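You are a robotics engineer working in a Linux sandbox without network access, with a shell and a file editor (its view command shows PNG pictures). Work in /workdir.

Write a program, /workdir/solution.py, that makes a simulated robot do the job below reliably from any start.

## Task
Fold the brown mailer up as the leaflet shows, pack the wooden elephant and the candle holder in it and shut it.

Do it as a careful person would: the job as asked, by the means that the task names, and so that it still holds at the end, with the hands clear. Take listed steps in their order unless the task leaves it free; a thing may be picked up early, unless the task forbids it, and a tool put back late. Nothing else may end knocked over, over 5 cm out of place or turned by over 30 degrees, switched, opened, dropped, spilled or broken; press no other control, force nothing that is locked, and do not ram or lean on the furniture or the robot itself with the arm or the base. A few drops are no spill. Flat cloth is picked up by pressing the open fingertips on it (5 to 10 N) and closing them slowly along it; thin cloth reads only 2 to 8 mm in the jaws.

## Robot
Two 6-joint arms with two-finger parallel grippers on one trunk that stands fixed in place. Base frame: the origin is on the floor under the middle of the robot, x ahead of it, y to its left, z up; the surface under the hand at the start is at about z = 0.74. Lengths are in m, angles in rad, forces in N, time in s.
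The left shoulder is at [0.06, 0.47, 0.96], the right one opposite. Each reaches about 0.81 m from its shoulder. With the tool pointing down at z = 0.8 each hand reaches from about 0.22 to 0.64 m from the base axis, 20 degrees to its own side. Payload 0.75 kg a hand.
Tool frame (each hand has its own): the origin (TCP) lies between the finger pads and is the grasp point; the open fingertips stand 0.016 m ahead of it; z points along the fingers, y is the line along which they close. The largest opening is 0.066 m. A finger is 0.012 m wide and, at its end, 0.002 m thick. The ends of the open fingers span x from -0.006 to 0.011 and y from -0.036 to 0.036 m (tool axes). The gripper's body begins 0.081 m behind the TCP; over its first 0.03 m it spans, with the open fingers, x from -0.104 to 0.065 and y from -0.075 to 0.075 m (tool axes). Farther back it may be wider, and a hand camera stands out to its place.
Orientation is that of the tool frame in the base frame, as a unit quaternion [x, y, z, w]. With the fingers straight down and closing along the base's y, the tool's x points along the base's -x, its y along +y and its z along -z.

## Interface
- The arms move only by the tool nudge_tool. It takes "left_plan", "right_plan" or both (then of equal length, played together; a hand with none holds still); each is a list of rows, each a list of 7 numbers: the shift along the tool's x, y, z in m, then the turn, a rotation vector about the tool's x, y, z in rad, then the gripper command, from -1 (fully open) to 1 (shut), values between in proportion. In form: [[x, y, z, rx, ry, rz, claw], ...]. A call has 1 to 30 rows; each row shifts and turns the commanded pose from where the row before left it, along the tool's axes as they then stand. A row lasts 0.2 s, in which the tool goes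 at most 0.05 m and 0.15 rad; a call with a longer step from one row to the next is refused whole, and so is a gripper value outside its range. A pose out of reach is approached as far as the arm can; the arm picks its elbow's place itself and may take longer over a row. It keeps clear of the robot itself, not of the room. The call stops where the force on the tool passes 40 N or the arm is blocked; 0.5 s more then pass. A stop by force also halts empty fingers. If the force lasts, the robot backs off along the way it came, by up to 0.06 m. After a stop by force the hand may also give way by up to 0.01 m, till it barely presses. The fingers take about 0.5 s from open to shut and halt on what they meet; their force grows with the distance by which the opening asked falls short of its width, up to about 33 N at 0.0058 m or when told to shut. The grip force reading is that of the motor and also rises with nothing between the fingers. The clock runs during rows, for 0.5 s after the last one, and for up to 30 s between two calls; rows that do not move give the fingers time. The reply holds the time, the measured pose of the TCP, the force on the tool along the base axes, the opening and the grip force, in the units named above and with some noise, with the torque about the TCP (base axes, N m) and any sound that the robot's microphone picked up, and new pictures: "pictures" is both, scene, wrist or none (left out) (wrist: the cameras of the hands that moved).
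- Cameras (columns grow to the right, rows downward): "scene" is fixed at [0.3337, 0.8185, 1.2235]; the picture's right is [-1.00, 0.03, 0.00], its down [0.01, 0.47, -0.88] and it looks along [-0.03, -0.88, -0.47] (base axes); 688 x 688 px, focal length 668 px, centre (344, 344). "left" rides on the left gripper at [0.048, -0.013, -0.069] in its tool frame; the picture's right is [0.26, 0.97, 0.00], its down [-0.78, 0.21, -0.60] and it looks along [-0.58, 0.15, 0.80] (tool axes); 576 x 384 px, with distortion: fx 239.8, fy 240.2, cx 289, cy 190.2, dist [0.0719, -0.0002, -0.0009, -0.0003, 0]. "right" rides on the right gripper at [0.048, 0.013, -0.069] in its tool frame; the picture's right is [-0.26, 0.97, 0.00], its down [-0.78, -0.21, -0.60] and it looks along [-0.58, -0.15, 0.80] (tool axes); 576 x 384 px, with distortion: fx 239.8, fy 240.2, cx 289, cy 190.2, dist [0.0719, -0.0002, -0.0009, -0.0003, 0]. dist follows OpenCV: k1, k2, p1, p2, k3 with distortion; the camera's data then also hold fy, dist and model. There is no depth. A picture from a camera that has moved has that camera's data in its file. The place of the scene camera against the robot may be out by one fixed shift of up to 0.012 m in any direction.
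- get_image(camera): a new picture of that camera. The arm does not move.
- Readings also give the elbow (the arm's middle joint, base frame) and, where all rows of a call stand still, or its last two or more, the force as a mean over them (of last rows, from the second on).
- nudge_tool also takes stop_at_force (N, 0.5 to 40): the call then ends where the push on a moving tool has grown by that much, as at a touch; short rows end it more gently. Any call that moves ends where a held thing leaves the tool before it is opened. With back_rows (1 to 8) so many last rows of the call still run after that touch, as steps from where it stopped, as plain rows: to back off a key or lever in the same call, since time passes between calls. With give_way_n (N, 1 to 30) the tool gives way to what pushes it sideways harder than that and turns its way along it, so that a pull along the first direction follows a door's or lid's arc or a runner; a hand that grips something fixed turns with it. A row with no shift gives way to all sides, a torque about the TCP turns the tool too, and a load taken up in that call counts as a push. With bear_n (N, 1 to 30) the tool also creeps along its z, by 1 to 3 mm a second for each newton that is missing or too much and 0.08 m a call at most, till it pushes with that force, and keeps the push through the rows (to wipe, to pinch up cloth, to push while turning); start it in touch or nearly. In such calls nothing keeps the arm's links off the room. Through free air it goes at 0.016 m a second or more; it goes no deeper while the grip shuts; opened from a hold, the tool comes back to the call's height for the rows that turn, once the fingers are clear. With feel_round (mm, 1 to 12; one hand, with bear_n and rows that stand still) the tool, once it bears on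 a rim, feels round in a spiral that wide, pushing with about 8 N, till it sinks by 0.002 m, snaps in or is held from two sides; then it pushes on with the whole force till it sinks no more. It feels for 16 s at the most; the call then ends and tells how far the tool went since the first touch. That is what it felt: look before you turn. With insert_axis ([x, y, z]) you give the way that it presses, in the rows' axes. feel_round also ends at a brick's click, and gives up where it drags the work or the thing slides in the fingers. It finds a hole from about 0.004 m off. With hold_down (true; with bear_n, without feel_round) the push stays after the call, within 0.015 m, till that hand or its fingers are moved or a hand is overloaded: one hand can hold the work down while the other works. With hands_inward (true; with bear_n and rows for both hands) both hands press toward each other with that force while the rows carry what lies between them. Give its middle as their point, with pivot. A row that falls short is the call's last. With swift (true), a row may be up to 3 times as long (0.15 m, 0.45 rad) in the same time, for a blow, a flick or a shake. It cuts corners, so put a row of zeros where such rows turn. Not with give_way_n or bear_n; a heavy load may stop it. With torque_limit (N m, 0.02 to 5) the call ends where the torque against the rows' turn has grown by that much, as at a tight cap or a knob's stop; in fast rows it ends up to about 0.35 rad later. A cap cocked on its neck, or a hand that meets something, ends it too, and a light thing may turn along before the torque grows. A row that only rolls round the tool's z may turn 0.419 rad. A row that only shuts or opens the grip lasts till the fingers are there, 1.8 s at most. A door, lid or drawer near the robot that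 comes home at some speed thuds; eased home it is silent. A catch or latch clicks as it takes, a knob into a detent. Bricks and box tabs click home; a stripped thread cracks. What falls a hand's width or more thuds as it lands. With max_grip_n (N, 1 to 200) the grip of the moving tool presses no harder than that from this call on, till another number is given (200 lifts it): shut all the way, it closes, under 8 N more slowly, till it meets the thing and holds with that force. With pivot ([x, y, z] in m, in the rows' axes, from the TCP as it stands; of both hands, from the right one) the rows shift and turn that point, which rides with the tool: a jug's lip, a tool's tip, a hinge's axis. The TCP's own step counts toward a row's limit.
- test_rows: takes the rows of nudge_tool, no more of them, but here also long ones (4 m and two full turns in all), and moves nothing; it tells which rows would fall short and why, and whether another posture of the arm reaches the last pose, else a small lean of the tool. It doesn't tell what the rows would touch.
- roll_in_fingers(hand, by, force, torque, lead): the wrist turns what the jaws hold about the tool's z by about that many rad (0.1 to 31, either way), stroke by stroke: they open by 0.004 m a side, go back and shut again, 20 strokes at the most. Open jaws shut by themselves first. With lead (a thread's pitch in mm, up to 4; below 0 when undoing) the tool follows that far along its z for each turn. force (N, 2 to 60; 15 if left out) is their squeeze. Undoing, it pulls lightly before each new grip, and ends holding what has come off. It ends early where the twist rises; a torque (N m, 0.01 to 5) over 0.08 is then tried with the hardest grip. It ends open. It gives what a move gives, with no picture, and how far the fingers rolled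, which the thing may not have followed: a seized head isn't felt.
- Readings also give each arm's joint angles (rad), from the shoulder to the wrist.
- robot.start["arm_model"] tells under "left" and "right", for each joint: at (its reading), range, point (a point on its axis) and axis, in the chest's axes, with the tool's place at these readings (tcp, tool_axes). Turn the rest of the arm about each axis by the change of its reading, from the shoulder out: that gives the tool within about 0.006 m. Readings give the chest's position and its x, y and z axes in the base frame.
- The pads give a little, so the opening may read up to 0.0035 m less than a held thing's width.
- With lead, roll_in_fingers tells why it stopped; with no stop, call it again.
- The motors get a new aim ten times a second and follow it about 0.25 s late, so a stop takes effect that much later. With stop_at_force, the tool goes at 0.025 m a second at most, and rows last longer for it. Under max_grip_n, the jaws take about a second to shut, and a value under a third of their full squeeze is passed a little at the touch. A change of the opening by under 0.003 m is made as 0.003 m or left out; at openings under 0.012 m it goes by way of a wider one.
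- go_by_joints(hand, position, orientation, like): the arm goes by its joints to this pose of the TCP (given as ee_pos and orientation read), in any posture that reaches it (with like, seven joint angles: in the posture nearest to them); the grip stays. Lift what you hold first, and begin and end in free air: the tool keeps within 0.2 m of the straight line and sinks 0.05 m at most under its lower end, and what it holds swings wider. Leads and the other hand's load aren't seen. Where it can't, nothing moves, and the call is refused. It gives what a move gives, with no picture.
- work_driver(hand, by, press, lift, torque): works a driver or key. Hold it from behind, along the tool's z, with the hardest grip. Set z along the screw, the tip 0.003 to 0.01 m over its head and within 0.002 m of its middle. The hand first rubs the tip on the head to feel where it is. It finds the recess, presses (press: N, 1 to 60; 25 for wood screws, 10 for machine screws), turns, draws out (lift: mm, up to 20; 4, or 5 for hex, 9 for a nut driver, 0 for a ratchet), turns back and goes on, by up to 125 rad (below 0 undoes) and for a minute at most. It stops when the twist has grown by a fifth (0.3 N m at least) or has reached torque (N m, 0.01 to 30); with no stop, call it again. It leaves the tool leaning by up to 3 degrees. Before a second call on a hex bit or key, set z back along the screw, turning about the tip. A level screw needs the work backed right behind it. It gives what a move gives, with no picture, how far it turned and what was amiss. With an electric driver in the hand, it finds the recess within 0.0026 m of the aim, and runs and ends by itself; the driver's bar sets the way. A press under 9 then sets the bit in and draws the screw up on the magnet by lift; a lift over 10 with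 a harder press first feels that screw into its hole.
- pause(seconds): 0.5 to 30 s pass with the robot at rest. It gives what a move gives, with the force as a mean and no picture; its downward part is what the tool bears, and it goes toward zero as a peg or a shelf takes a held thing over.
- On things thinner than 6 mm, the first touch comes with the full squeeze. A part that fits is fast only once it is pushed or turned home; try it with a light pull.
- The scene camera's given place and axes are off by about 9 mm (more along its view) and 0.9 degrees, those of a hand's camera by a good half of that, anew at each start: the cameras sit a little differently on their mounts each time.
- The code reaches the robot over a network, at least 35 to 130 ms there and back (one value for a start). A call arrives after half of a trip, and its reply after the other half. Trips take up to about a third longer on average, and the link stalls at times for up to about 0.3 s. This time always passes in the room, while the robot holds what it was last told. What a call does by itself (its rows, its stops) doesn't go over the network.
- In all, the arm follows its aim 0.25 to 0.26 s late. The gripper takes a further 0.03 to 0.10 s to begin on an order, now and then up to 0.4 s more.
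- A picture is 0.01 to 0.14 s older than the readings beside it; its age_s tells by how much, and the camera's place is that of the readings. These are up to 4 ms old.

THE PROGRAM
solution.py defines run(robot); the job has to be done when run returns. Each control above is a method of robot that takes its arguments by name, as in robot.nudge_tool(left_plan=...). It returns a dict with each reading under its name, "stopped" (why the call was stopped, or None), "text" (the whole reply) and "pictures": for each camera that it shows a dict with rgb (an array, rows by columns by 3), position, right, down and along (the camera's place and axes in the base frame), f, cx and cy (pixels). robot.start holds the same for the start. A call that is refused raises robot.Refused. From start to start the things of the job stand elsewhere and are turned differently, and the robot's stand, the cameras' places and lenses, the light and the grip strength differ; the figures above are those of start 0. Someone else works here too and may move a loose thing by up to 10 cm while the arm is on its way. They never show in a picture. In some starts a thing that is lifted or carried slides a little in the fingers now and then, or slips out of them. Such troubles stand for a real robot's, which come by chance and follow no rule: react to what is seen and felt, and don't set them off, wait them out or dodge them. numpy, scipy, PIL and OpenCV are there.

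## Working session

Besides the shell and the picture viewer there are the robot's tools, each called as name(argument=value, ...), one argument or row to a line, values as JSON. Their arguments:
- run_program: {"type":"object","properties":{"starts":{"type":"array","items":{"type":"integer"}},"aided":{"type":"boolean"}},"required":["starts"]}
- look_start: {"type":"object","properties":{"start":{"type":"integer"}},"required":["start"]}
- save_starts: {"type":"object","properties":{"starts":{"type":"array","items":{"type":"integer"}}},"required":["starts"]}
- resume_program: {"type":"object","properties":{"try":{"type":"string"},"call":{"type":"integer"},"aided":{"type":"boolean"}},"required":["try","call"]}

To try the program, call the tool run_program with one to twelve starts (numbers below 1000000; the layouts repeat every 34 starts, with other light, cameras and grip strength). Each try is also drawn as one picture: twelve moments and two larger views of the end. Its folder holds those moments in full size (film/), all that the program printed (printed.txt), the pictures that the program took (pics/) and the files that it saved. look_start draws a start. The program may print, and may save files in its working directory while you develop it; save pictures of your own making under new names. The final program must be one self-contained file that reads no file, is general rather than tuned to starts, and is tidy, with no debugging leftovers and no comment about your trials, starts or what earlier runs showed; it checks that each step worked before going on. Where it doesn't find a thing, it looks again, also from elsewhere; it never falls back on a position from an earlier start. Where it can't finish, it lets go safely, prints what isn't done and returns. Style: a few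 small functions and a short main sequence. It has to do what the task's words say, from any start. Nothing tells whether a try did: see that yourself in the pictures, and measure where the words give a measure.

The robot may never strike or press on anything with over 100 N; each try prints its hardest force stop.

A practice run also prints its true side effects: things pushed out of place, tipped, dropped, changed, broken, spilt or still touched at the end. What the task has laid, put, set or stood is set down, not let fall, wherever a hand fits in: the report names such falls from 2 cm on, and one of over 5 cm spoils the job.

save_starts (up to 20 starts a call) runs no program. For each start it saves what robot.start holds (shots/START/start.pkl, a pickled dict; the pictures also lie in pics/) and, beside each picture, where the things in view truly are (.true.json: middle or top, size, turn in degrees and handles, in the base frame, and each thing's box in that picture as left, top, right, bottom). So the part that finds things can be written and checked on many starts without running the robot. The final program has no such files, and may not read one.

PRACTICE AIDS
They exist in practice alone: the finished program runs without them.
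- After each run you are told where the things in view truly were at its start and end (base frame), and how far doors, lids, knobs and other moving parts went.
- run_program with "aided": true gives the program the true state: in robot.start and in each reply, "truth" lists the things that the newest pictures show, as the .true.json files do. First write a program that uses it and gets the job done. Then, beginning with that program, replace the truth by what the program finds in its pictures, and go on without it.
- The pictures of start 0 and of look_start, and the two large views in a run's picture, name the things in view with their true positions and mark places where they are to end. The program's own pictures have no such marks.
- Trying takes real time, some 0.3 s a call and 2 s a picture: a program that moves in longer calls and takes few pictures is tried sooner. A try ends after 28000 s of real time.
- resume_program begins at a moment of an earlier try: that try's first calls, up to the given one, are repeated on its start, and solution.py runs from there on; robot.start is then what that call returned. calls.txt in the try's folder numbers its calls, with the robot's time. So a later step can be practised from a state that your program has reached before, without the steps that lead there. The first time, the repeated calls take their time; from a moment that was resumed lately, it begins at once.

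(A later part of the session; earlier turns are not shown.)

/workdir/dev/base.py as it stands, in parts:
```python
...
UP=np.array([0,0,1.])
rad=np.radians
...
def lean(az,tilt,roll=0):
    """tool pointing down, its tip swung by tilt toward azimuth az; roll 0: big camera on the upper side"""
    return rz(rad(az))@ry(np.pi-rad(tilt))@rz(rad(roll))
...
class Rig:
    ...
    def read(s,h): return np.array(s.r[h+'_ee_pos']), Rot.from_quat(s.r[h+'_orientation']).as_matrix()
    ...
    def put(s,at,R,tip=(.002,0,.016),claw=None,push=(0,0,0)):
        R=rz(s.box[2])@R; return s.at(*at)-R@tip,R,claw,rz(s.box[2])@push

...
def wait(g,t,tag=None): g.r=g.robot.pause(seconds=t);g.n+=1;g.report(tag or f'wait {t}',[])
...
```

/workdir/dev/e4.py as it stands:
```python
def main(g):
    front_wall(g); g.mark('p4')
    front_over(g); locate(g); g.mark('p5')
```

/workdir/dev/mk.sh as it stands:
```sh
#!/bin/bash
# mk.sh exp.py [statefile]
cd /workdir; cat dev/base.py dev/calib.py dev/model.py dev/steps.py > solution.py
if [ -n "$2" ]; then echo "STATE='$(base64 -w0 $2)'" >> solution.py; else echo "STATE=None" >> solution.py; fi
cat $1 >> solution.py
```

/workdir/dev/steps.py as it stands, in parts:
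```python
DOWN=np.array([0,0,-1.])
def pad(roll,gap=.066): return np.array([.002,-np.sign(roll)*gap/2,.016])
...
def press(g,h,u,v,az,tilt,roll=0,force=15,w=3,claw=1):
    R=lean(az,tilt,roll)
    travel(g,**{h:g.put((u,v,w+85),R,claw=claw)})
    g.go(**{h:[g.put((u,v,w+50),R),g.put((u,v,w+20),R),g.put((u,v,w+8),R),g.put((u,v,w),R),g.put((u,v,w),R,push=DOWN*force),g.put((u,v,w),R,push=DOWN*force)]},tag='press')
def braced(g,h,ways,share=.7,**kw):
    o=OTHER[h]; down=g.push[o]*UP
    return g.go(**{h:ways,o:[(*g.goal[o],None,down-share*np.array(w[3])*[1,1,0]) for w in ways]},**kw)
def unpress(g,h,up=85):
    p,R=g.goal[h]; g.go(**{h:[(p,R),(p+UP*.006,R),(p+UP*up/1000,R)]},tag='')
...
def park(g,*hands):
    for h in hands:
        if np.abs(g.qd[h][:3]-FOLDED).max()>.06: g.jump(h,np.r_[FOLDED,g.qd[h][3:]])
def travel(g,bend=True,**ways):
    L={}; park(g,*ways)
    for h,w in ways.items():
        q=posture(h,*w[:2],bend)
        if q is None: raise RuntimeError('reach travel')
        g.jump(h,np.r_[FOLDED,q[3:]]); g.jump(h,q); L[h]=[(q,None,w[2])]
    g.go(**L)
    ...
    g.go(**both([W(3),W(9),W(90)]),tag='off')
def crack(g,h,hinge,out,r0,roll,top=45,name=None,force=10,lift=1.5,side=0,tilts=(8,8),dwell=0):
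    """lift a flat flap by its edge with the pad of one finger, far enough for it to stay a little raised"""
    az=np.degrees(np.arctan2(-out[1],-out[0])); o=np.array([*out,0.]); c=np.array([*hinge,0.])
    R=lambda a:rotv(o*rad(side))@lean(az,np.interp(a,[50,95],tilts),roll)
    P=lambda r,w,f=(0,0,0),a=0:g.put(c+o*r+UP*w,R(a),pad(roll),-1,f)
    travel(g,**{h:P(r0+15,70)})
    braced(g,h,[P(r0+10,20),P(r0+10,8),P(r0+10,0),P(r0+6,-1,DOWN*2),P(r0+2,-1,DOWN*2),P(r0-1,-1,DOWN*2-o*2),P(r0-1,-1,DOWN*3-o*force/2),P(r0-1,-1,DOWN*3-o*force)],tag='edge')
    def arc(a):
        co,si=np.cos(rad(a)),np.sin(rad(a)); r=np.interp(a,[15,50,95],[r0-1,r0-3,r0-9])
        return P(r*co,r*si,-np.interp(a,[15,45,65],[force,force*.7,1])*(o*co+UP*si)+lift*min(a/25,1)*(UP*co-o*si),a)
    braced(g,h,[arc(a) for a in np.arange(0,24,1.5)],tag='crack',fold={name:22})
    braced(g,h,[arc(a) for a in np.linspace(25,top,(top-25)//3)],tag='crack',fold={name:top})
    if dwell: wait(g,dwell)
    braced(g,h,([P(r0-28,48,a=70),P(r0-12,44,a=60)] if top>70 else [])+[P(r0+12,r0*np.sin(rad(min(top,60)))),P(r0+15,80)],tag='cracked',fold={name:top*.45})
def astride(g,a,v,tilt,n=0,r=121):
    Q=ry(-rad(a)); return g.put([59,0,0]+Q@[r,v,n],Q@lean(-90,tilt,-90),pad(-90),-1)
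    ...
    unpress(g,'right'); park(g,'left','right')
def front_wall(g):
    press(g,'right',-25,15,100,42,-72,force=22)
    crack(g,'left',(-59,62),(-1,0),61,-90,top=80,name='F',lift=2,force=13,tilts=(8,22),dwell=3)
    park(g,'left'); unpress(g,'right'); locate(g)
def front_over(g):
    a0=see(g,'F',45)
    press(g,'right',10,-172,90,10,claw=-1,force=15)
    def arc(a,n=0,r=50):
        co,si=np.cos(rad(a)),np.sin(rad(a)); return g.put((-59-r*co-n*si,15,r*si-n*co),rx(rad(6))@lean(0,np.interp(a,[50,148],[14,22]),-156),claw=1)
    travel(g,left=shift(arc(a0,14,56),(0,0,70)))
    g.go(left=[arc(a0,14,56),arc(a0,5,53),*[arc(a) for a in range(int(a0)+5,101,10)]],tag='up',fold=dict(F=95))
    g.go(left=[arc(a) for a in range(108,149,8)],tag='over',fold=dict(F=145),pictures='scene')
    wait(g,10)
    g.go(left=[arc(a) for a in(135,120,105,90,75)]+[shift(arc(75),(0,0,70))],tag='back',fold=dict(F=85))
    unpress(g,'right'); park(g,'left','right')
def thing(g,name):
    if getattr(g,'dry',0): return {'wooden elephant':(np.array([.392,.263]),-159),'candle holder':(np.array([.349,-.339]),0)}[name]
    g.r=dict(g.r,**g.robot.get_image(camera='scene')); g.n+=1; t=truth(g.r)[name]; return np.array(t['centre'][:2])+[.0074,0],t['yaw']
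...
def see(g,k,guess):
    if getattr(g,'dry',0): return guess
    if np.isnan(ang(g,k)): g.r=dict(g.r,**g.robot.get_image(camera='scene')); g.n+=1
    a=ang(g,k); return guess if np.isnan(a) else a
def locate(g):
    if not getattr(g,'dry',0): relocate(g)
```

```bash
cd /workdir; python - <<'E'
s=open('dev/steps.py').read()
a=s.index('def crack');b=s.index('def astride')
s=s[:a]+'''def crack(g,h,hinge,out,r0,roll,top=45,name=None,force=10,lift=1.5,tilt=8,gap=66):
    """lift a flat flap by its edge with the pad of one finger, far enough for it to stay a little raised"""
    az=np.degrees(np.arctan2(-out[1],-out[0])); o=np.array([*out,0.]); c=np.array([*hinge,0.]); R=lean(az,tilt,roll)
    P=lambda r,w,f=(0,0,0):g.put(c+o*r+UP*w,R,pad(roll,gap/1000),1-gap/33,f)
    travel(g,**{h:P(r0+15,70)})
    braced(g,h,[P(r0+10,20),P(r0+10,8),P(r0+10,0),P(r0+6,-1,DOWN*2),P(r0+2,-1,DOWN*2),P(r0-1,-1,DOWN*2-o*2),P(r0-1,-1,DOWN*3-o*force/2),P(r0-1,-1,DOWN*3-o*force)],tag='edge')
    def arc(a):
        co,si=np.cos(rad(a)),np.sin(rad(a)); r=np.interp(a,[15,50],[r0-1,r0-3])
        return P(r*co,r*si,-np.interp(a,[20,45],[force,force*.7])*(o*co+UP*si)+lift*min(a/25,1)*(UP*co-o*si))
    braced(g,h,[arc(a) for a in np.r_[np.arange(0,24,1.5),np.linspace(25,top,(top-22)//3)]],tag='crack',fold={name:top})
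    braced(g,h,[P(r0+12,r0*np.sin(rad(top))),P(r0+15,80)],tag='cracked',fold={name:top*.45})
'''+s[b:]
a=s.index('def front_wall');b=s.index('def thing')
s=s[:a]+'''def front_wall(g):
    press(g,'right',-19,-80,96,41,19,force=20)
    crack(g,'left',(-59,-64),(-1,0),61,90,name='F',lift=2,force=14,tilt=14,gap=46)
    park(g,'left'); unpress(g,'right'); locate(g)
def front_over(g):
    a0=see(g,'F',18)
    press(g,'right',22,-165,90,42,claw=-1,force=17)
    def arc(a,out=0,up=0,f=0):
        d=rad(max(0,63-a)); r,n=61-10*np.cos(d),10*np.sin(d); co,si=np.cos(rad(a)),np.sin(rad(a))
        return g.put((-59-r*co-n*si-out,-36,r*si-n*co+up),lean(0,np.interp(a,[45,148],[22,33]),90),pad(90),-1,f*np.array([si,0,co]))
    travel(g,left=arc(a0,14,70))
    braced(g,'left',[arc(a0,14,15),arc(a0,14),arc(a0,4),*[arc(a,f=min(4,(a-a0)/8)) for a in range(int(a0)+2,101,6)]],tag='up',fold=dict(F=95))
    braced(g,'left',[arc(a,f=5) for a in range(108,149,8)],tag='over',fold=dict(F=145),pictures='scene')
    wait(g,10)
    braced(g,'left',[arc(a) for a in(135,120,105,90,75)]+[arc(75,0,70)],tag='back',fold=dict(F=85))
    park(g,'left'); unpress(g,'right'); park(g,'right')
'''+s[b:]
open('dev/steps.py','w').write(s)
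E
dev/mk.sh dev/e4.py runs/030_start5/state_p3.pkl; python dev/dry.py
```

```text
calls 133
3 press (7) r.rail/rw=4@0
7 edge (9) l.rail/platform=3@2 l.rail/cmdplat=5@4
8 crack (23) hands=18@22
11  (5) r.rail/rw=6@2
20 up (18) l.rail/platform=3@2
```

```bash
cd /workdir; ls dev; wc -l dev/*.py; cat dev/base.py
```

```text
base.py
cal.pkl
calib.py
check.py
core.py
dry.py
e1.py
e2.py
e3.py
e4.py
e5.py
errfit.py
geo.py
kp.py
last.sh
lib0.py
mk.sh
model.py
mont.py
o.sh
opt.py
steps.py
templ.py
vis0.py
  181 dev/base.py
   73 dev/calib.py
   65 dev/check.py
   90 dev/core.py
   27 dev/dry.py
   12 dev/e1.py
   18 dev/e2.py
    7 dev/e3.py
    3 dev/e4.py
   16 dev/e5.py
   31 dev/errfit.py
   30 dev/geo.py
   14 dev/kp.py
   34 dev/lib0.py
   21 dev/model.py
   11 dev/mont.py
   47 dev/opt.py
  106 dev/steps.py
   35 dev/templ.py
   83 dev/vis0.py
  904 total
import numpy as np, cv2, pickle, time
from scipy.spatial.transform import Rotation as Rot
from scipy.ndimage import map_coordinates
from scipy.optimize import least_squares
np.set_printoptions(precision=4, suppress=True, linewidth=200)
HANDS=('left','right'); SIDE={'left':1,'right':-1}; OTHER={'left':'right','right':'left'}
TABLE=0.74
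UP=np.array([0,0,1.])
rad=np.radians
def unit(v):
    v=np.asarray(v,float); return v/np.linalg.norm(v)
def frame(z,y):
    z=unit(z); y=np.asarray(y,float); y=unit(y-z*(y@z)); return np.column_stack([np.cross(y,z),y,z])
def rx(a): c,s=np.cos(a),np.sin(a); return np.array([[1,0,0],[0,c,-s],[0,s,c]])
def ry(a): c,s=np.cos(a),np.sin(a); return np.array([[c,0,s],[0,1,0],[-s,0,c]])
def rz(a): c,s=np.cos(a),np.sin(a); return np.array([[c,-s,0],[s,c,0],[0,0,1]])
def rotv(v): return Rot.from_rotvec(v).as_matrix()
def logr(R): return Rot.from_matrix(R).as_rotvec()
def lean(az,tilt,roll=0):
    """tool pointing down, its tip swung by tilt toward azimuth az; roll 0: big camera on the upper side"""
    return rz(rad(az))@ry(np.pi-rad(tilt))@rz(rad(roll))
UPPER,BEND,FORE,HANDL=0.30585,0.1960,0.3,0.2
LIM=np.array([[-3.054,3.054],[-1.815,1.221],[0.035,3.106],[-3.054,3.054],[-1.832,2.199],[-3.054,3.054]])
GAIN=np.array([100,265,265,40,70,25.])
def shoulder(h): return np.array([0.06,0.47*SIDE[h],0.96])
def fk(h,q,full=False):
    s=-SIDE[h]; A=rz(s*q[0]); e=shoulder(h)+A@ry(q[1]+BEND)@UP*UPPER
    B=A@ry(q[1]+q[2]); w=e+B@UP*FORE
    C=B@rz(s*q[3]); D=C@ry(q[4]); R=D@rz(s*q[5]); p=w+R@UP*HANDL
    if full: return p,R,[shoulder(h),shoulder(h),e,e,w,w],[s*UP,A[:,1],A[:,1],s*B[:,2],C[:,1],s*R[:,2]]
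    return p,R
def ik(h,p,R,near=None):
    s=-SIDE[h]; w=p-R[:,2]*HANDL-shoulder(h); d=np.linalg.norm(w)
    c=(d*d-UPPER**2-FORE**2)/(2*UPPER*FORE)
    if abs(c)>1: return None
    k=np.arccos(c); head=np.arctan2(w[1],w[0])
    q2=np.arctan2(np.hypot(w[0],w[1]),w[2])-np.arctan2(FORE*np.sin(k),UPPER+FORE*np.cos(k))-BEND; q3=k+BEND
    M=(rz(head)@ry(q2+q3)).T@R
    q5=np.arccos(np.clip(M[2,2],-1,1)); a=np.arctan2(M[1,2],M[0,2]); b=np.arctan2(M[2,1],-M[2,0])
    wrap=lambda x:(x+np.pi)%(2*np.pi)-np.pi
    Q=[np.array([s*head,q2,q3,s*a,q5,s*b]),np.array([s*head,q2,q3,wrap(s*a+np.pi),-q5,wrap(s*b+np.pi)])]
    if near is None: return Q[0]
    return min(Q,key=lambda q:np.abs(q-near).sum())
def margin(q): return -1 if q is None else min((q-LIM[:,0]).min(),(LIM[:,1]-q).min())
def jac(h,q):
    p,R,pts,ax=fk(h,q,True);return np.array([np.r_[np.cross(a,p-c),a] for a,c in zip(ax,pts)]).T
def reach(h,p,R,q,stiff=0.):
    """joints near q for a pose; the lean gives a little where the wrist is stretched straight"""
    e=ik(h,p,R,q)
    if e is None: return None
    if abs(e[4])>.3 and abs(e[3]-q[3])<.6: return e
    q0=q; q=np.r_[e[:3],q[3],q[4],q[5]]; W=np.array([50,50,50,1,1,1.])
    for _ in range(25):
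        P,Q=fk(h,q); J=jac(h,q)*W[:,None]; r=np.r_[p-P,logr(R@Q.T)]*W; A=J.T@J+np.eye(6)*1e-3; b=J.T@r
        k=max(0,.3-abs(q[4]))**2; A[3,3]+=k; b[3]+=k*(q0[3]-q[3]); d=np.linalg.solve(A,b); q=q+d*min(1,.4/np.abs(d).max())
        if np.abs(d).max()<1e-5: break
    return q
def posture(h,p,R,bend=True):
    e=ik(h,p,R,np.zeros(6))
    if e is None: return None
    a=ik(h,p,R); b=np.r_[a[:3],(a[3]+2*np.pi)%(2*np.pi)-np.pi,-a[4],(a[5]+2*np.pi)%(2*np.pi)-np.pi]
    if bend is not True: return a if bend>0 else b
    e=min((a,b),key=lambda q:abs(q[3])+.7*abs(q[5]))
    if abs(e[4])<.3: return reach(h,p,R,np.r_[e[:3],0,e[4]*np.cos(e[3]),(e[3]+e[5]+np.pi)%(2*np.pi)-np.pi])
    return e
def deadband(q):
    """command minus position of each joint while it runs down / up"""
    _,R,_,ax=fk('right',q,True); hang=np.cross(UP,R[:,2]); fore=3.7*np.sin(q[1]+q[2]); upper=5.2*np.sin(q[1]+BEND)+fore
    sag=np.array([0,3.7*upper,1.8*fore,5.5*hang@ax[3],5*hang@ax[4],0]); rub=np.array([2.8,3*abs(upper),2.4*abs(fore),3.2,3.5,3.2])
    return (-sag-rub)/1000,(rub-sag)/1000
def truth(r): return {t['name'].replace('brown mailer ',''):t for t in r.get('truth',[])}
SHORT={'front wall':'F','back wall':'B','left front ear':'lfe','right front ear':'rfe','left back ear':'lbe','right back ear':'rbe','left outer wall':'lo','left wall top':'lt','left inner wall':'li','right outer wall':'ro','right wall top':'rt','right inner wall':'ri','lid':'lid','left lid wing':'lw','right lid wing':'rw','tuck flap':'tk'}
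def tline(r):
    T=truth(r); m=T.get('brown mailer')
    return (f"{m['centre']} {m['yaw']+90:.0f} tilt {m['tilt']} " if m else '')+' '.join(f"{v}={T[k]['now']:.0f}" for k,v in SHORT.items() if k in T and abs(T[k]['now'])>0.4)+' ?'+','.join(v for k,v in SHORT.items() if k not in T)
OUT=open('out.txt','w') if 'NOOUT' not in globals() else None
def say(*a): print(*a,file=OUT,flush=True)
class Rig:
    def __init__(s,robot):
        s.robot=robot; s.r=robot.start; s.log=[]; s.n=0; s.qd={}
        s.off={h:np.zeros(6) for h in HANDS}; s.mount={h:np.zeros(6) for h in HANDS}
        s.qc={h:s.q(h) for h in HANDS}; s.qd=dict(s.qc); s.cmd={h:s.read(h) for h in HANDS}; s.goal=dict(s.cmd); s.claw={h:-1. for h in HANDS}; s.push={h:np.zeros(3) for h in HANDS}
    def read(s,h): return np.array(s.r[h+'_ee_pos']), Rot.from_quat(s.r[h+'_orientation']).as_matrix()
    def q(s,h): return reach(h,*s.read(h),np.delete(s.r[h+'_joint angles'],2))
    def pose(s,h): return fk(h,s.q(h)+s.off[h])
    def go(s,step=0.03,turn=0.1,pictures='none',hold=1,tag='',joint=False,**kw):
        T={h:kw.pop(h) for h in HANDS if h in kw}
        T={h:(v if isinstance(v,list) else [v]) for h,v in T.items()}
        m=max(map(len,T.values())); plans={h:[] for h in T}; s.fold=dict(getattr(s,'fold',{}),**kw.pop('fold',{}))
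        qd={h:s.qd.get(h,s.q(h)+s.off[h]) for h in T}; path={h:[] for h in T}
        for k in range(m):
            W={h:list(v[min(k,len(v)-1)]) for h,v in T.items()}; n=1; q0={h:path[h][-1][0] if path[h] else qd[h] for h in T}; Q={}
            for h,w in W.items():
                w+=[None,(0,0,0)][len(w)-2:]
                if w[1] is None: Q[h]=w[0]; w[:2]=fk(h,w[0])
                elif joint:
                    Q[h]=posture(h,*w[:2],joint)
                    if Q[h] is None: raise RuntimeError(f'reach {h} {tag} {k}')
                n=max(n,int(np.ceil(np.linalg.norm(w[0]-s.goal[h][0])/step-1e-6)),int(np.ceil(np.linalg.norm(logr(s.goal[h][1].T@w[1]))/turn-1e-6)))
                if h in Q:
                    P=[fk(h,q0[h]+(Q[h]-q0[h])*t) for t in np.linspace(0,1,11)]
                    n=max(n,int(np.ceil(10*max(max(np.linalg.norm(b[0]-a[0])/.04,np.linalg.norm(logr(a[1].T@b[1]))/.13) for a,b in zip(P,P[1:])))),int(np.ceil(np.abs(Q[h]-q0[h]).max()/.16)))
            for h,w in W.items():
                p0,R0=s.goal[h]; rv=logr(R0.T@w[1]); c0=s.claw[h]; c1=c0 if w[2] is None else w[2]; f0=s.push[h]; f1=np.array(w[3],float); q=q0[h]
                for i in range(1,n+1):
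                    q=q0[h]+(Q[h]-q0[h])*i/n if h in Q else reach(h,p0+(w[0]-p0)*i/n,R0@rotv(rv*i/n),q)
                    if q is None or margin(q-s.off[h])<0.02: raise RuntimeError(f'reach {h} {tag} {k} {i} {q}')
                    path[h].append((q,c0+(c1-c0)*i/n,f0+(f1-f0)*i/n))
                s.goal[h]=(np.array(w[0],float),w[1]); s.claw[h]=c1; s.push[h]=f1
        for h in T:
            for q,c,f in path[h]:
                dq=q-qd[h]; lo,hi=deadband(q); o=s.qc[h]-qd[h]+s.off[h]
                o=o+np.clip(np.where(dq>0,hi,lo)-o,-8*abs(dq),8*abs(dq))
                qd[h]=q; s.qc[h]=q-s.off[h]+o; p,R=fk(h,s.qc[h]+jac(h,q)[:3].T@f/GAIN); pc,Rc=s.cmd[h]
                d=Rc.T@(p-pc); r=logr(Rc.T@R); f=min(1,.0495/(np.linalg.norm(d)+1e-9),.149/(np.linalg.norm(r)+1e-9)); d*=f; r*=f
                plans[h].append([*map(float,d),*map(float,r),float(np.clip(c,-1,1))]); s.cmd[h]=(pc+Rc@d,Rc@rotv(r))
            plans[h]+=[[0,0,0,0,0,0,float(s.claw[h])]]*hold
        s.path=path; s.qd.update(qd)
        n=len(plans[h]); t0=s.r['time']
        for i in range(0,n,30):
            s.r=s.robot.nudge_tool(**{h+'_plan':v[i:i+30] for h,v in plans.items()},pictures=pictures if i+30>=n else 'none',**kw); s.n+=1
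            if s.r['stopped'] or 'out of reach' in s.r['text']:
                s.report(tag,T)
                for h in HANDS: s.sync(h)
                if 'stop_at_force' in kw and 'out of reach' not in s.r['text']: return s.r
                s.stops=getattr(s,'stops',0)+1
                if s.stops>0 or 'out of reach' in s.r['text']: raise RuntimeError('stopped')
                return s.r
        s.report(tag,T)
        return s.r
    def jump(s,h,q,depth=0):
        q0=s.qd[h]; lo,hi=deadband(q); o=s.qc[h]-q0+s.off[h]; o=np.clip(o+8*(q-q0),lo,hi); qc=q-s.off[h]+o; p,R=fk(h,qc)
        try: s.r=s.robot.go_by_joints(hand=h,position=p.tolist(),orientation=Rot.from_matrix(R).as_quat().tolist(),like=np.insert(qc,2,0).tolist()); s.n+=1
        except s.robot.Refused as e:
            say('refused',h,q0,q,str(e)[:80]); s.n+=1
            if depth>2: raise
            s.jump(h,(q0+q)/2,depth+1); return s.jump(h,q,depth+1)
        s.cmd[h]=(p,R); s.qc[h]=qc; s.qd[h]=q; s.goal[h]=fk(h,q); s.push[h]=np.zeros(3)
        s.path={h:[(q0+(q-q0)*t,s.claw[h]) for t in np.linspace(0,1,15)]}; s.report('jump' if np.abs(s.q(h)-qc).max()>.08 else '',[h])
        if s.r['stopped']: raise RuntimeError('jump stopped')
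    def sync(s,h): s.cmd[h]=s.read(h); s.qc[h]=s.q(h); s.qd[h]=s.q(h)+s.off[h]; s.goal[h]=s.pose(h); s.push[h]=np.zeros(3)
    def report(s,tag,hands):
        o=f"#{s.n} {tag}"
        for h in hands:
            p,R=s.goal[h]; q,Q=s.pose(h)
            o+=f" |{h[0]} e{((q-p)*1000).round().astype(int)} r{np.degrees(np.linalg.norm(logr(Q@R.T))):.0f}{' Q4!%.1f'%(s.q(h)[3]-s.qc[h][3]) if abs(s.q(h)[3]-s.qc[h][3])>.1 else ''} F{np.round(s.r[h+'_wrist_force']).astype(int)} w{s.r[h+'_grip_width']*1000:.0f}"
        extra=[l for l in s.r['text'].split('\n') if not l.startswith(('time','left_','right_','chest','left joints','right joints','stops so'))]
        if tag or s.r['stopped'] or extra: say(o,(s.r['stopped'] or '')[:90],*[x[:150] for x in extra if not x.startswith('stop')],'||',brief(s))
        s.log.append(dict(s.r,n=s.n,tag=tag,qc=dict(s.qc),goal=dict(s.goal),cmd=dict(s.cmd),pictures={k:{a:b for a,b in v.items() if a!='rgb'} for k,v in s.r.get('pictures',{}).items()}))
    def mark(s,name):
        d={k:v for k,v in s.__dict__.items() if k not in('robot','r','log','path')}
        pickle.dump(d,open(f'state_{name}.pkl','wb')); say('MARK',name,'call',s.n)
    def restore(s,blob):
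        import base64; s.__dict__.update(pickle.loads(base64.b64decode(blob)))
        for h in HANDS: s.qd.setdefault(h,reach(h,*s.goal[h],s.qc[h]))
    def save(s): pickle.dump(s.log,open('log.pkl','wb'))
    def at(s,u,v,w): return np.array([s.box[0],s.box[1],TABLE])+rz(s.box[2])@[u/1000,v/1000,w/1000]
    def tool(s,u,v,w,az,tilt,roll=0,tip=(0,0,.016),claw=None): return s.put((u,v,w),lean(az,tilt,roll),tip,claw)
    def put(s,at,R,tip=(.002,0,.016),claw=None,push=(0,0,0)):
        R=rz(s.box[2])@R; return s.at(*at)-R@tip,R,claw,rz(s.box[2])@push

def run(robot):
    g=Rig(robot)
    try:
        if STATE: g.restore(STATE)
        main(g)
    except Exception as e:
        import traceback; say(repr(e),[f.name+str(f.lineno) for f in traceback.extract_tb(e.__traceback__)])
    g.save()
def wait(g,t,tag=None): g.r=g.robot.pause(seconds=t);g.n+=1;g.report(tag or f'wait {t}',[])
def ang(g,k):
    T=truth(g.r); n=[a for a,b in SHORT.items() if b==k][0]; return T[n]['now'] if n in T else np.nan
def err(g,h): return (rz(-g.box[2])@(g.pose(h)[0]-g.goal[h][0])*1000)
def relocate(g,shift=(.0074,.0002,-.002)):
    m=truth(g.r).get('brown mailer')
    if m: g.box=np.array([*m['centre'][:2],rad(m['yaw']+90)])+shift
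def brief(s):
    t=tline(s.r).split(' ?')[0].replace(' tilt 0','').split(); seen=getattr(s,'seen',{}); k=[i for i,x in enumerate(t) if '=' in x]; k=k[0] if k else len(t)
    head=' '.join(t[:k]); now=dict(x.split('=') for x in t[k:]); T=truth(s.r); now.update({v:'0' for n,v in SHORT.items() if n in T and v not in now})
    o=([head] if head!=seen.get('head') else [])+[f'{a}={b}' for a,b in now.items() if abs(int(b)-int(seen.get(a,0)))>1]
    s.seen=dict(seen,head=head,**{a:b for a,b in now.items() if abs(int(b)-int(seen.get(a,0)))>1}); return ' '.join(o)
```

```bash
cd /workdir; cat dev/steps.py; cat dev/e4.py; cat dev/mk.sh dev/o.sh dev/last.sh
```

```text
DOWN=np.array([0,0,-1.])
def pad(roll,gap=.066): return np.array([.002,-np.sign(roll)*gap/2,.016])
def shift(way,d): return (way[0]+np.array(d)/1000,*way[1:3])
def flip(s,at,az,tilt,roll=0): return (at[0],s*at[1],at[2]),lean(s*az,tilt,s*roll)
def press(g,h,u,v,az,tilt,roll=0,force=15,w=3,claw=1):
    R=lean(az,tilt,roll)
    travel(g,**{h:g.put((u,v,w+85),R,claw=claw)})
    g.go(**{h:[g.put((u,v,w+50),R),g.put((u,v,w+20),R),g.put((u,v,w+8),R),g.put((u,v,w),R),g.put((u,v,w),R,push=DOWN*force),g.put((u,v,w),R,push=DOWN*force)]},tag='press')
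def braced(g,h,ways,share=.7,**kw):
    o=OTHER[h]; down=g.push[o]*UP
    return g.go(**{h:ways,o:[(*g.goal[o],None,down-share*np.array(w[3])*[1,1,0]) for w in ways]},**kw)
def unpress(g,h,up=85):
    p,R=g.goal[h]; g.go(**{h:[(p,R),(p+UP*.006,R),(p+UP*up/1000,R)]},tag='')
FOLDED=np.array([.55,-.3,1.95])
def park(g,*hands):
    for h in hands:
        if np.abs(g.qd[h][:3]-FOLDED).max()>.06: g.jump(h,np.r_[FOLDED,g.qd[h][3:]])
def travel(g,bend=True,**ways):
    L={}; park(g,*ways)
    for h,w in ways.items():
        q=posture(h,*w[:2],bend)
        if q is None: raise RuntimeError('reach travel')
        g.jump(h,np.r_[FOLDED,q[3:]]); g.jump(h,q); L[h]=[(q,None,w[2])]
    g.go(**L)
def slide(g,to,u=30,v=75,tilt=12):
    W=lambda w,f=0:{h:g.put((u,v*SIDE[h],w),lean(-SIDE[h]*90,tilt),claw=1,push=DOWN*f) for h in HANDS}
    both=lambda L:{h:[x[h] for x in L] for h in HANDS}
    travel(g,**W(90))
    g.go(**both([W(20),W(8),W(3),W(3,10),W(3,10)]),tag='grab')
    b0=g.box.copy(); L=[]; n=int(np.ceil(max(np.linalg.norm((to-b0)[:2])/.008,abs(to-b0)[2]/.05)))
    for t in np.arange(1,n+1)/n: g.box=b0+(to-b0)*t; L.append(W(3,10))
    g.go(**both(L),tag='slide')
    g.go(**both([W(3),W(9),W(90)]),tag='off')
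def crack(g,h,hinge,out,r0,roll,top=45,name=None,force=10,lift=1.5,tilt=8,gap=66):
    """lift a flat flap by its edge with the pad of one finger, far enough for it to stay a little raised"""
    az=np.degrees(np.arctan2(-out[1],-out[0])); o=np.array([*out,0.]); c=np.array([*hinge,0.]); R=lean(az,tilt,roll)
    P=lambda r,w,f=(0,0,0):g.put(c+o*r+UP*w,R,pad(roll,gap/1000),1-gap/33,f)
    travel(g,**{h:P(r0+15,70)})
    braced(g,h,[P(r0+10,20),P(r0+10,8),P(r0+10,0),P(r0+6,-1,DOWN*2),P(r0+2,-1,DOWN*2),P(r0-1,-1,DOWN*2-o*2),P(r0-1,-1,DOWN*3-o*force/2),P(r0-1,-1,DOWN*3-o*force)],tag='edge')
    def arc(a):
        co,si=np.cos(rad(a)),np.sin(rad(a)); r=np.interp(a,[15,50],[r0-1,r0-3])
        return P(r*co,r*si,-np.interp(a,[20,45],[force,force*.7])*(o*co+UP*si)+lift*min(a/25,1)*(UP*co-o*si))
    braced(g,h,[arc(a) for a in np.r_[np.arange(0,24,1.5),np.linspace(25,top,(top-22)//3)]],tag='crack',fold={name:top})
    braced(g,h,[P(r0+12,r0*np.sin(rad(top))),P(r0+15,80)],tag='cracked',fold={name:top*.45})
def astride(g,a,v,tilt,n=0,r=121):
    Q=ry(-rad(a)); return g.put([59,0,0]+Q@[r,v,n],Q@lean(-90,tilt,-90),pad(-90),-1)
def back_wall(g):
    press(g,'right',185,-50,90,35)
    crack(g,'left',(190,82),(0,1),51,-90,name='lw')
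    unpress(g,'right'); locate(g)
    press(g,'right',-28,-40,180,2,force=17)
    P=lambda *a,**k:astride(g,*a,**k)
    travel(g,-1,left=P(0,160,60,80))
    g.go(left=[P(0,160,60,50),P(0,150,60,12),P(0,148,60,1),P(0,135,60,0),P(0,120,60,0),P(0,105,60,2),P(1,92,60,1)],tag='under',fold=dict(lw=26))
    tilt=lambda a:np.interp(a,[0,10,30,50,90],[60,68,88,100,110]); arc=lambda a:P(a,70,tilt(a))
    g.go(left=[P(a,92,tilt(a)) for a in(3,6,10,15,20,30,40,48)],tag='raise',fold=dict(B=42))
    g.go(left=[P(a,92,tilt(a)) for a in(35,20,12)]+[arc(12)],tag='deep',fold=dict(B=17))
    g.go(left=[arc(a) for a in(20,30,40,50,60,70,80,90,97)],tag='raise',fold=dict(B=90,lid=7))
    wait(g,5)
    g.go(left=[arc(a) for a in(85,70,55,45)]+[P(45,210,95)],tag='back',fold=dict(B=50,lid=0))
    unpress(g,'right'); park(g,'left')
def back_over(g):
    a0=see(g,'B',50)
    press(g,'right',0,-148,90,42,claw=-1,force=18)
    arc=lambda a,v=72,n=0:astride(g,a,v,np.interp(a,[20,50,90,145],[72,90,110,130]),n,r=np.interp(a,[50,150],[135,115]))
    travel(g,-1,left=arc(a0,190,-18))
    g.go(left=[arc(a0,72,-18),*[arc(a) for a in range(60,101,10)]],tag='up',fold=dict(B=95,lid=5))
    g.go(left=[arc(a) for a in range(110,151,10)],tag='over',fold=dict(B=145,lid=8),pictures='scene')
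    wait(g,10)
    g.go(left=[arc(a) for a in(135,120,105,90,75)],tag='back',fold=dict(B=85,lid=0))
    g.go(left=arc(75,210),tag='out',pictures='scene')
    unpress(g,'right'); park(g,'left','right')
def front_wall(g):
    press(g,'right',-19,-80,96,41,19,force=20)
    crack(g,'left',(-59,-64),(-1,0),61,90,name='F',lift=2,force=14,tilt=14,gap=46)
    park(g,'left'); unpress(g,'right'); locate(g)
def front_over(g):
    a0=see(g,'F',18)
    press(g,'right',22,-165,90,42,claw=-1,force=17)
    def arc(a,out=0,up=0,f=0):
        d=rad(max(0,63-a)); r,n=61-10*np.cos(d),10*np.sin(d); co,si=np.cos(rad(a)),np.sin(rad(a))
        return g.put((-59-r*co-n*si-out,-36,r*si-n*co+up),lean(0,np.interp(a,[45,148],[22,33]),90),pad(90),-1,f*np.array([si,0,co]))
    travel(g,left=arc(a0,14,70))
    braced(g,'left',[arc(a0,14,15),arc(a0,14),arc(a0,4),*[arc(a,f=min(4,(a-a0)/8)) for a in range(int(a0)+2,101,6)]],tag='up',fold=dict(F=95))
    braced(g,'left',[arc(a,f=5) for a in range(108,149,8)],tag='over',fold=dict(F=145),pictures='scene')
    wait(g,10)
    braced(g,'left',[arc(a) for a in(135,120,105,90,75)]+[arc(75,0,70)],tag='back',fold=dict(F=85))
    park(g,'left'); unpress(g,'right'); park(g,'right')
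def thing(g,name):
    if getattr(g,'dry',0): return {'wooden elephant':(np.array([.392,.263]),-159),'candle holder':(np.array([.349,-.339]),0)}[name]
    g.r=dict(g.r,**g.robot.get_image(camera='scene')); g.n+=1; t=truth(g.r)[name]; return np.array(t['centre'][:2])+[.0074,0],t['yaw']
def pick(g,h,xy,az,z=.003):
    R=lean(az,0); P=lambda dz,c:(np.r_[xy,TABLE+z+dz]-R@[.002,0,.016],R,c)
    travel(g,**{h:P(.09,-1)}); g.go(**{h:[P(.02,-1),P(0,-1)]},tag='down'); g.go(**{h:P(0,1)},hold=5,max_grip_n=15,tag='grip'); g.go(**{h:P(.1,1)},tag='lift')
def place(g,h,xy,az,z=.003,gap=-1):
    R=lean(az,0); P=lambda dz,c:(np.r_[xy,TABLE+z+dz]-R@[.002,0,.016],R,c)
    g.go(**{h:[P(.1,1),P(.015,1),P(0,1)]},tag='lower'); g.go(**{h:P(0,gap)},hold=4,max_grip_n=200); g.go(**{h:P(.1,gap)},tag='placed')
def clear_items(g):
    xy,yaw=thing(g,'wooden elephant'); az=(yaw+90)%180-90; pick(g,'left',xy,az); place(g,'left',(.27,.45),az); park(g,'left')
    xy,yaw=thing(g,'candle holder'); pick(g,'right',xy,20); place(g,'right',(.27,-.45),20); park(g,'right')
def see(g,k,guess):
    if getattr(g,'dry',0): return guess
    if np.isnan(ang(g,k)): g.r=dict(g.r,**g.robot.get_image(camera='scene')); g.n+=1
    a=ang(g,k); return guess if np.isnan(a) else a
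def locate(g):
    if not getattr(g,'dry',0): relocate(g)
def main(g):
    front_wall(g); g.mark('p4')
    front_over(g); locate(g); g.mark('p5')
#!/bin/bash
# mk.sh exp.py [statefile]
cd /workdir; cat dev/base.py dev/calib.py dev/model.py dev/steps.py > solution.py
if [ -n "$2" ]; then echo "STATE='$(base64 -w0 $2)'" >> solution.py; else echo "STATE=None" >> solution.py; fi
cat $1 >> solution.py
#!/bin/bash
cd /workdir; cat $(dev/last.sh)/out.txt | sed 's/ ?[a-zA-Z,]*$//; s/ tilt 0//'
ls -d /workdir/runs/* | tail -1
```

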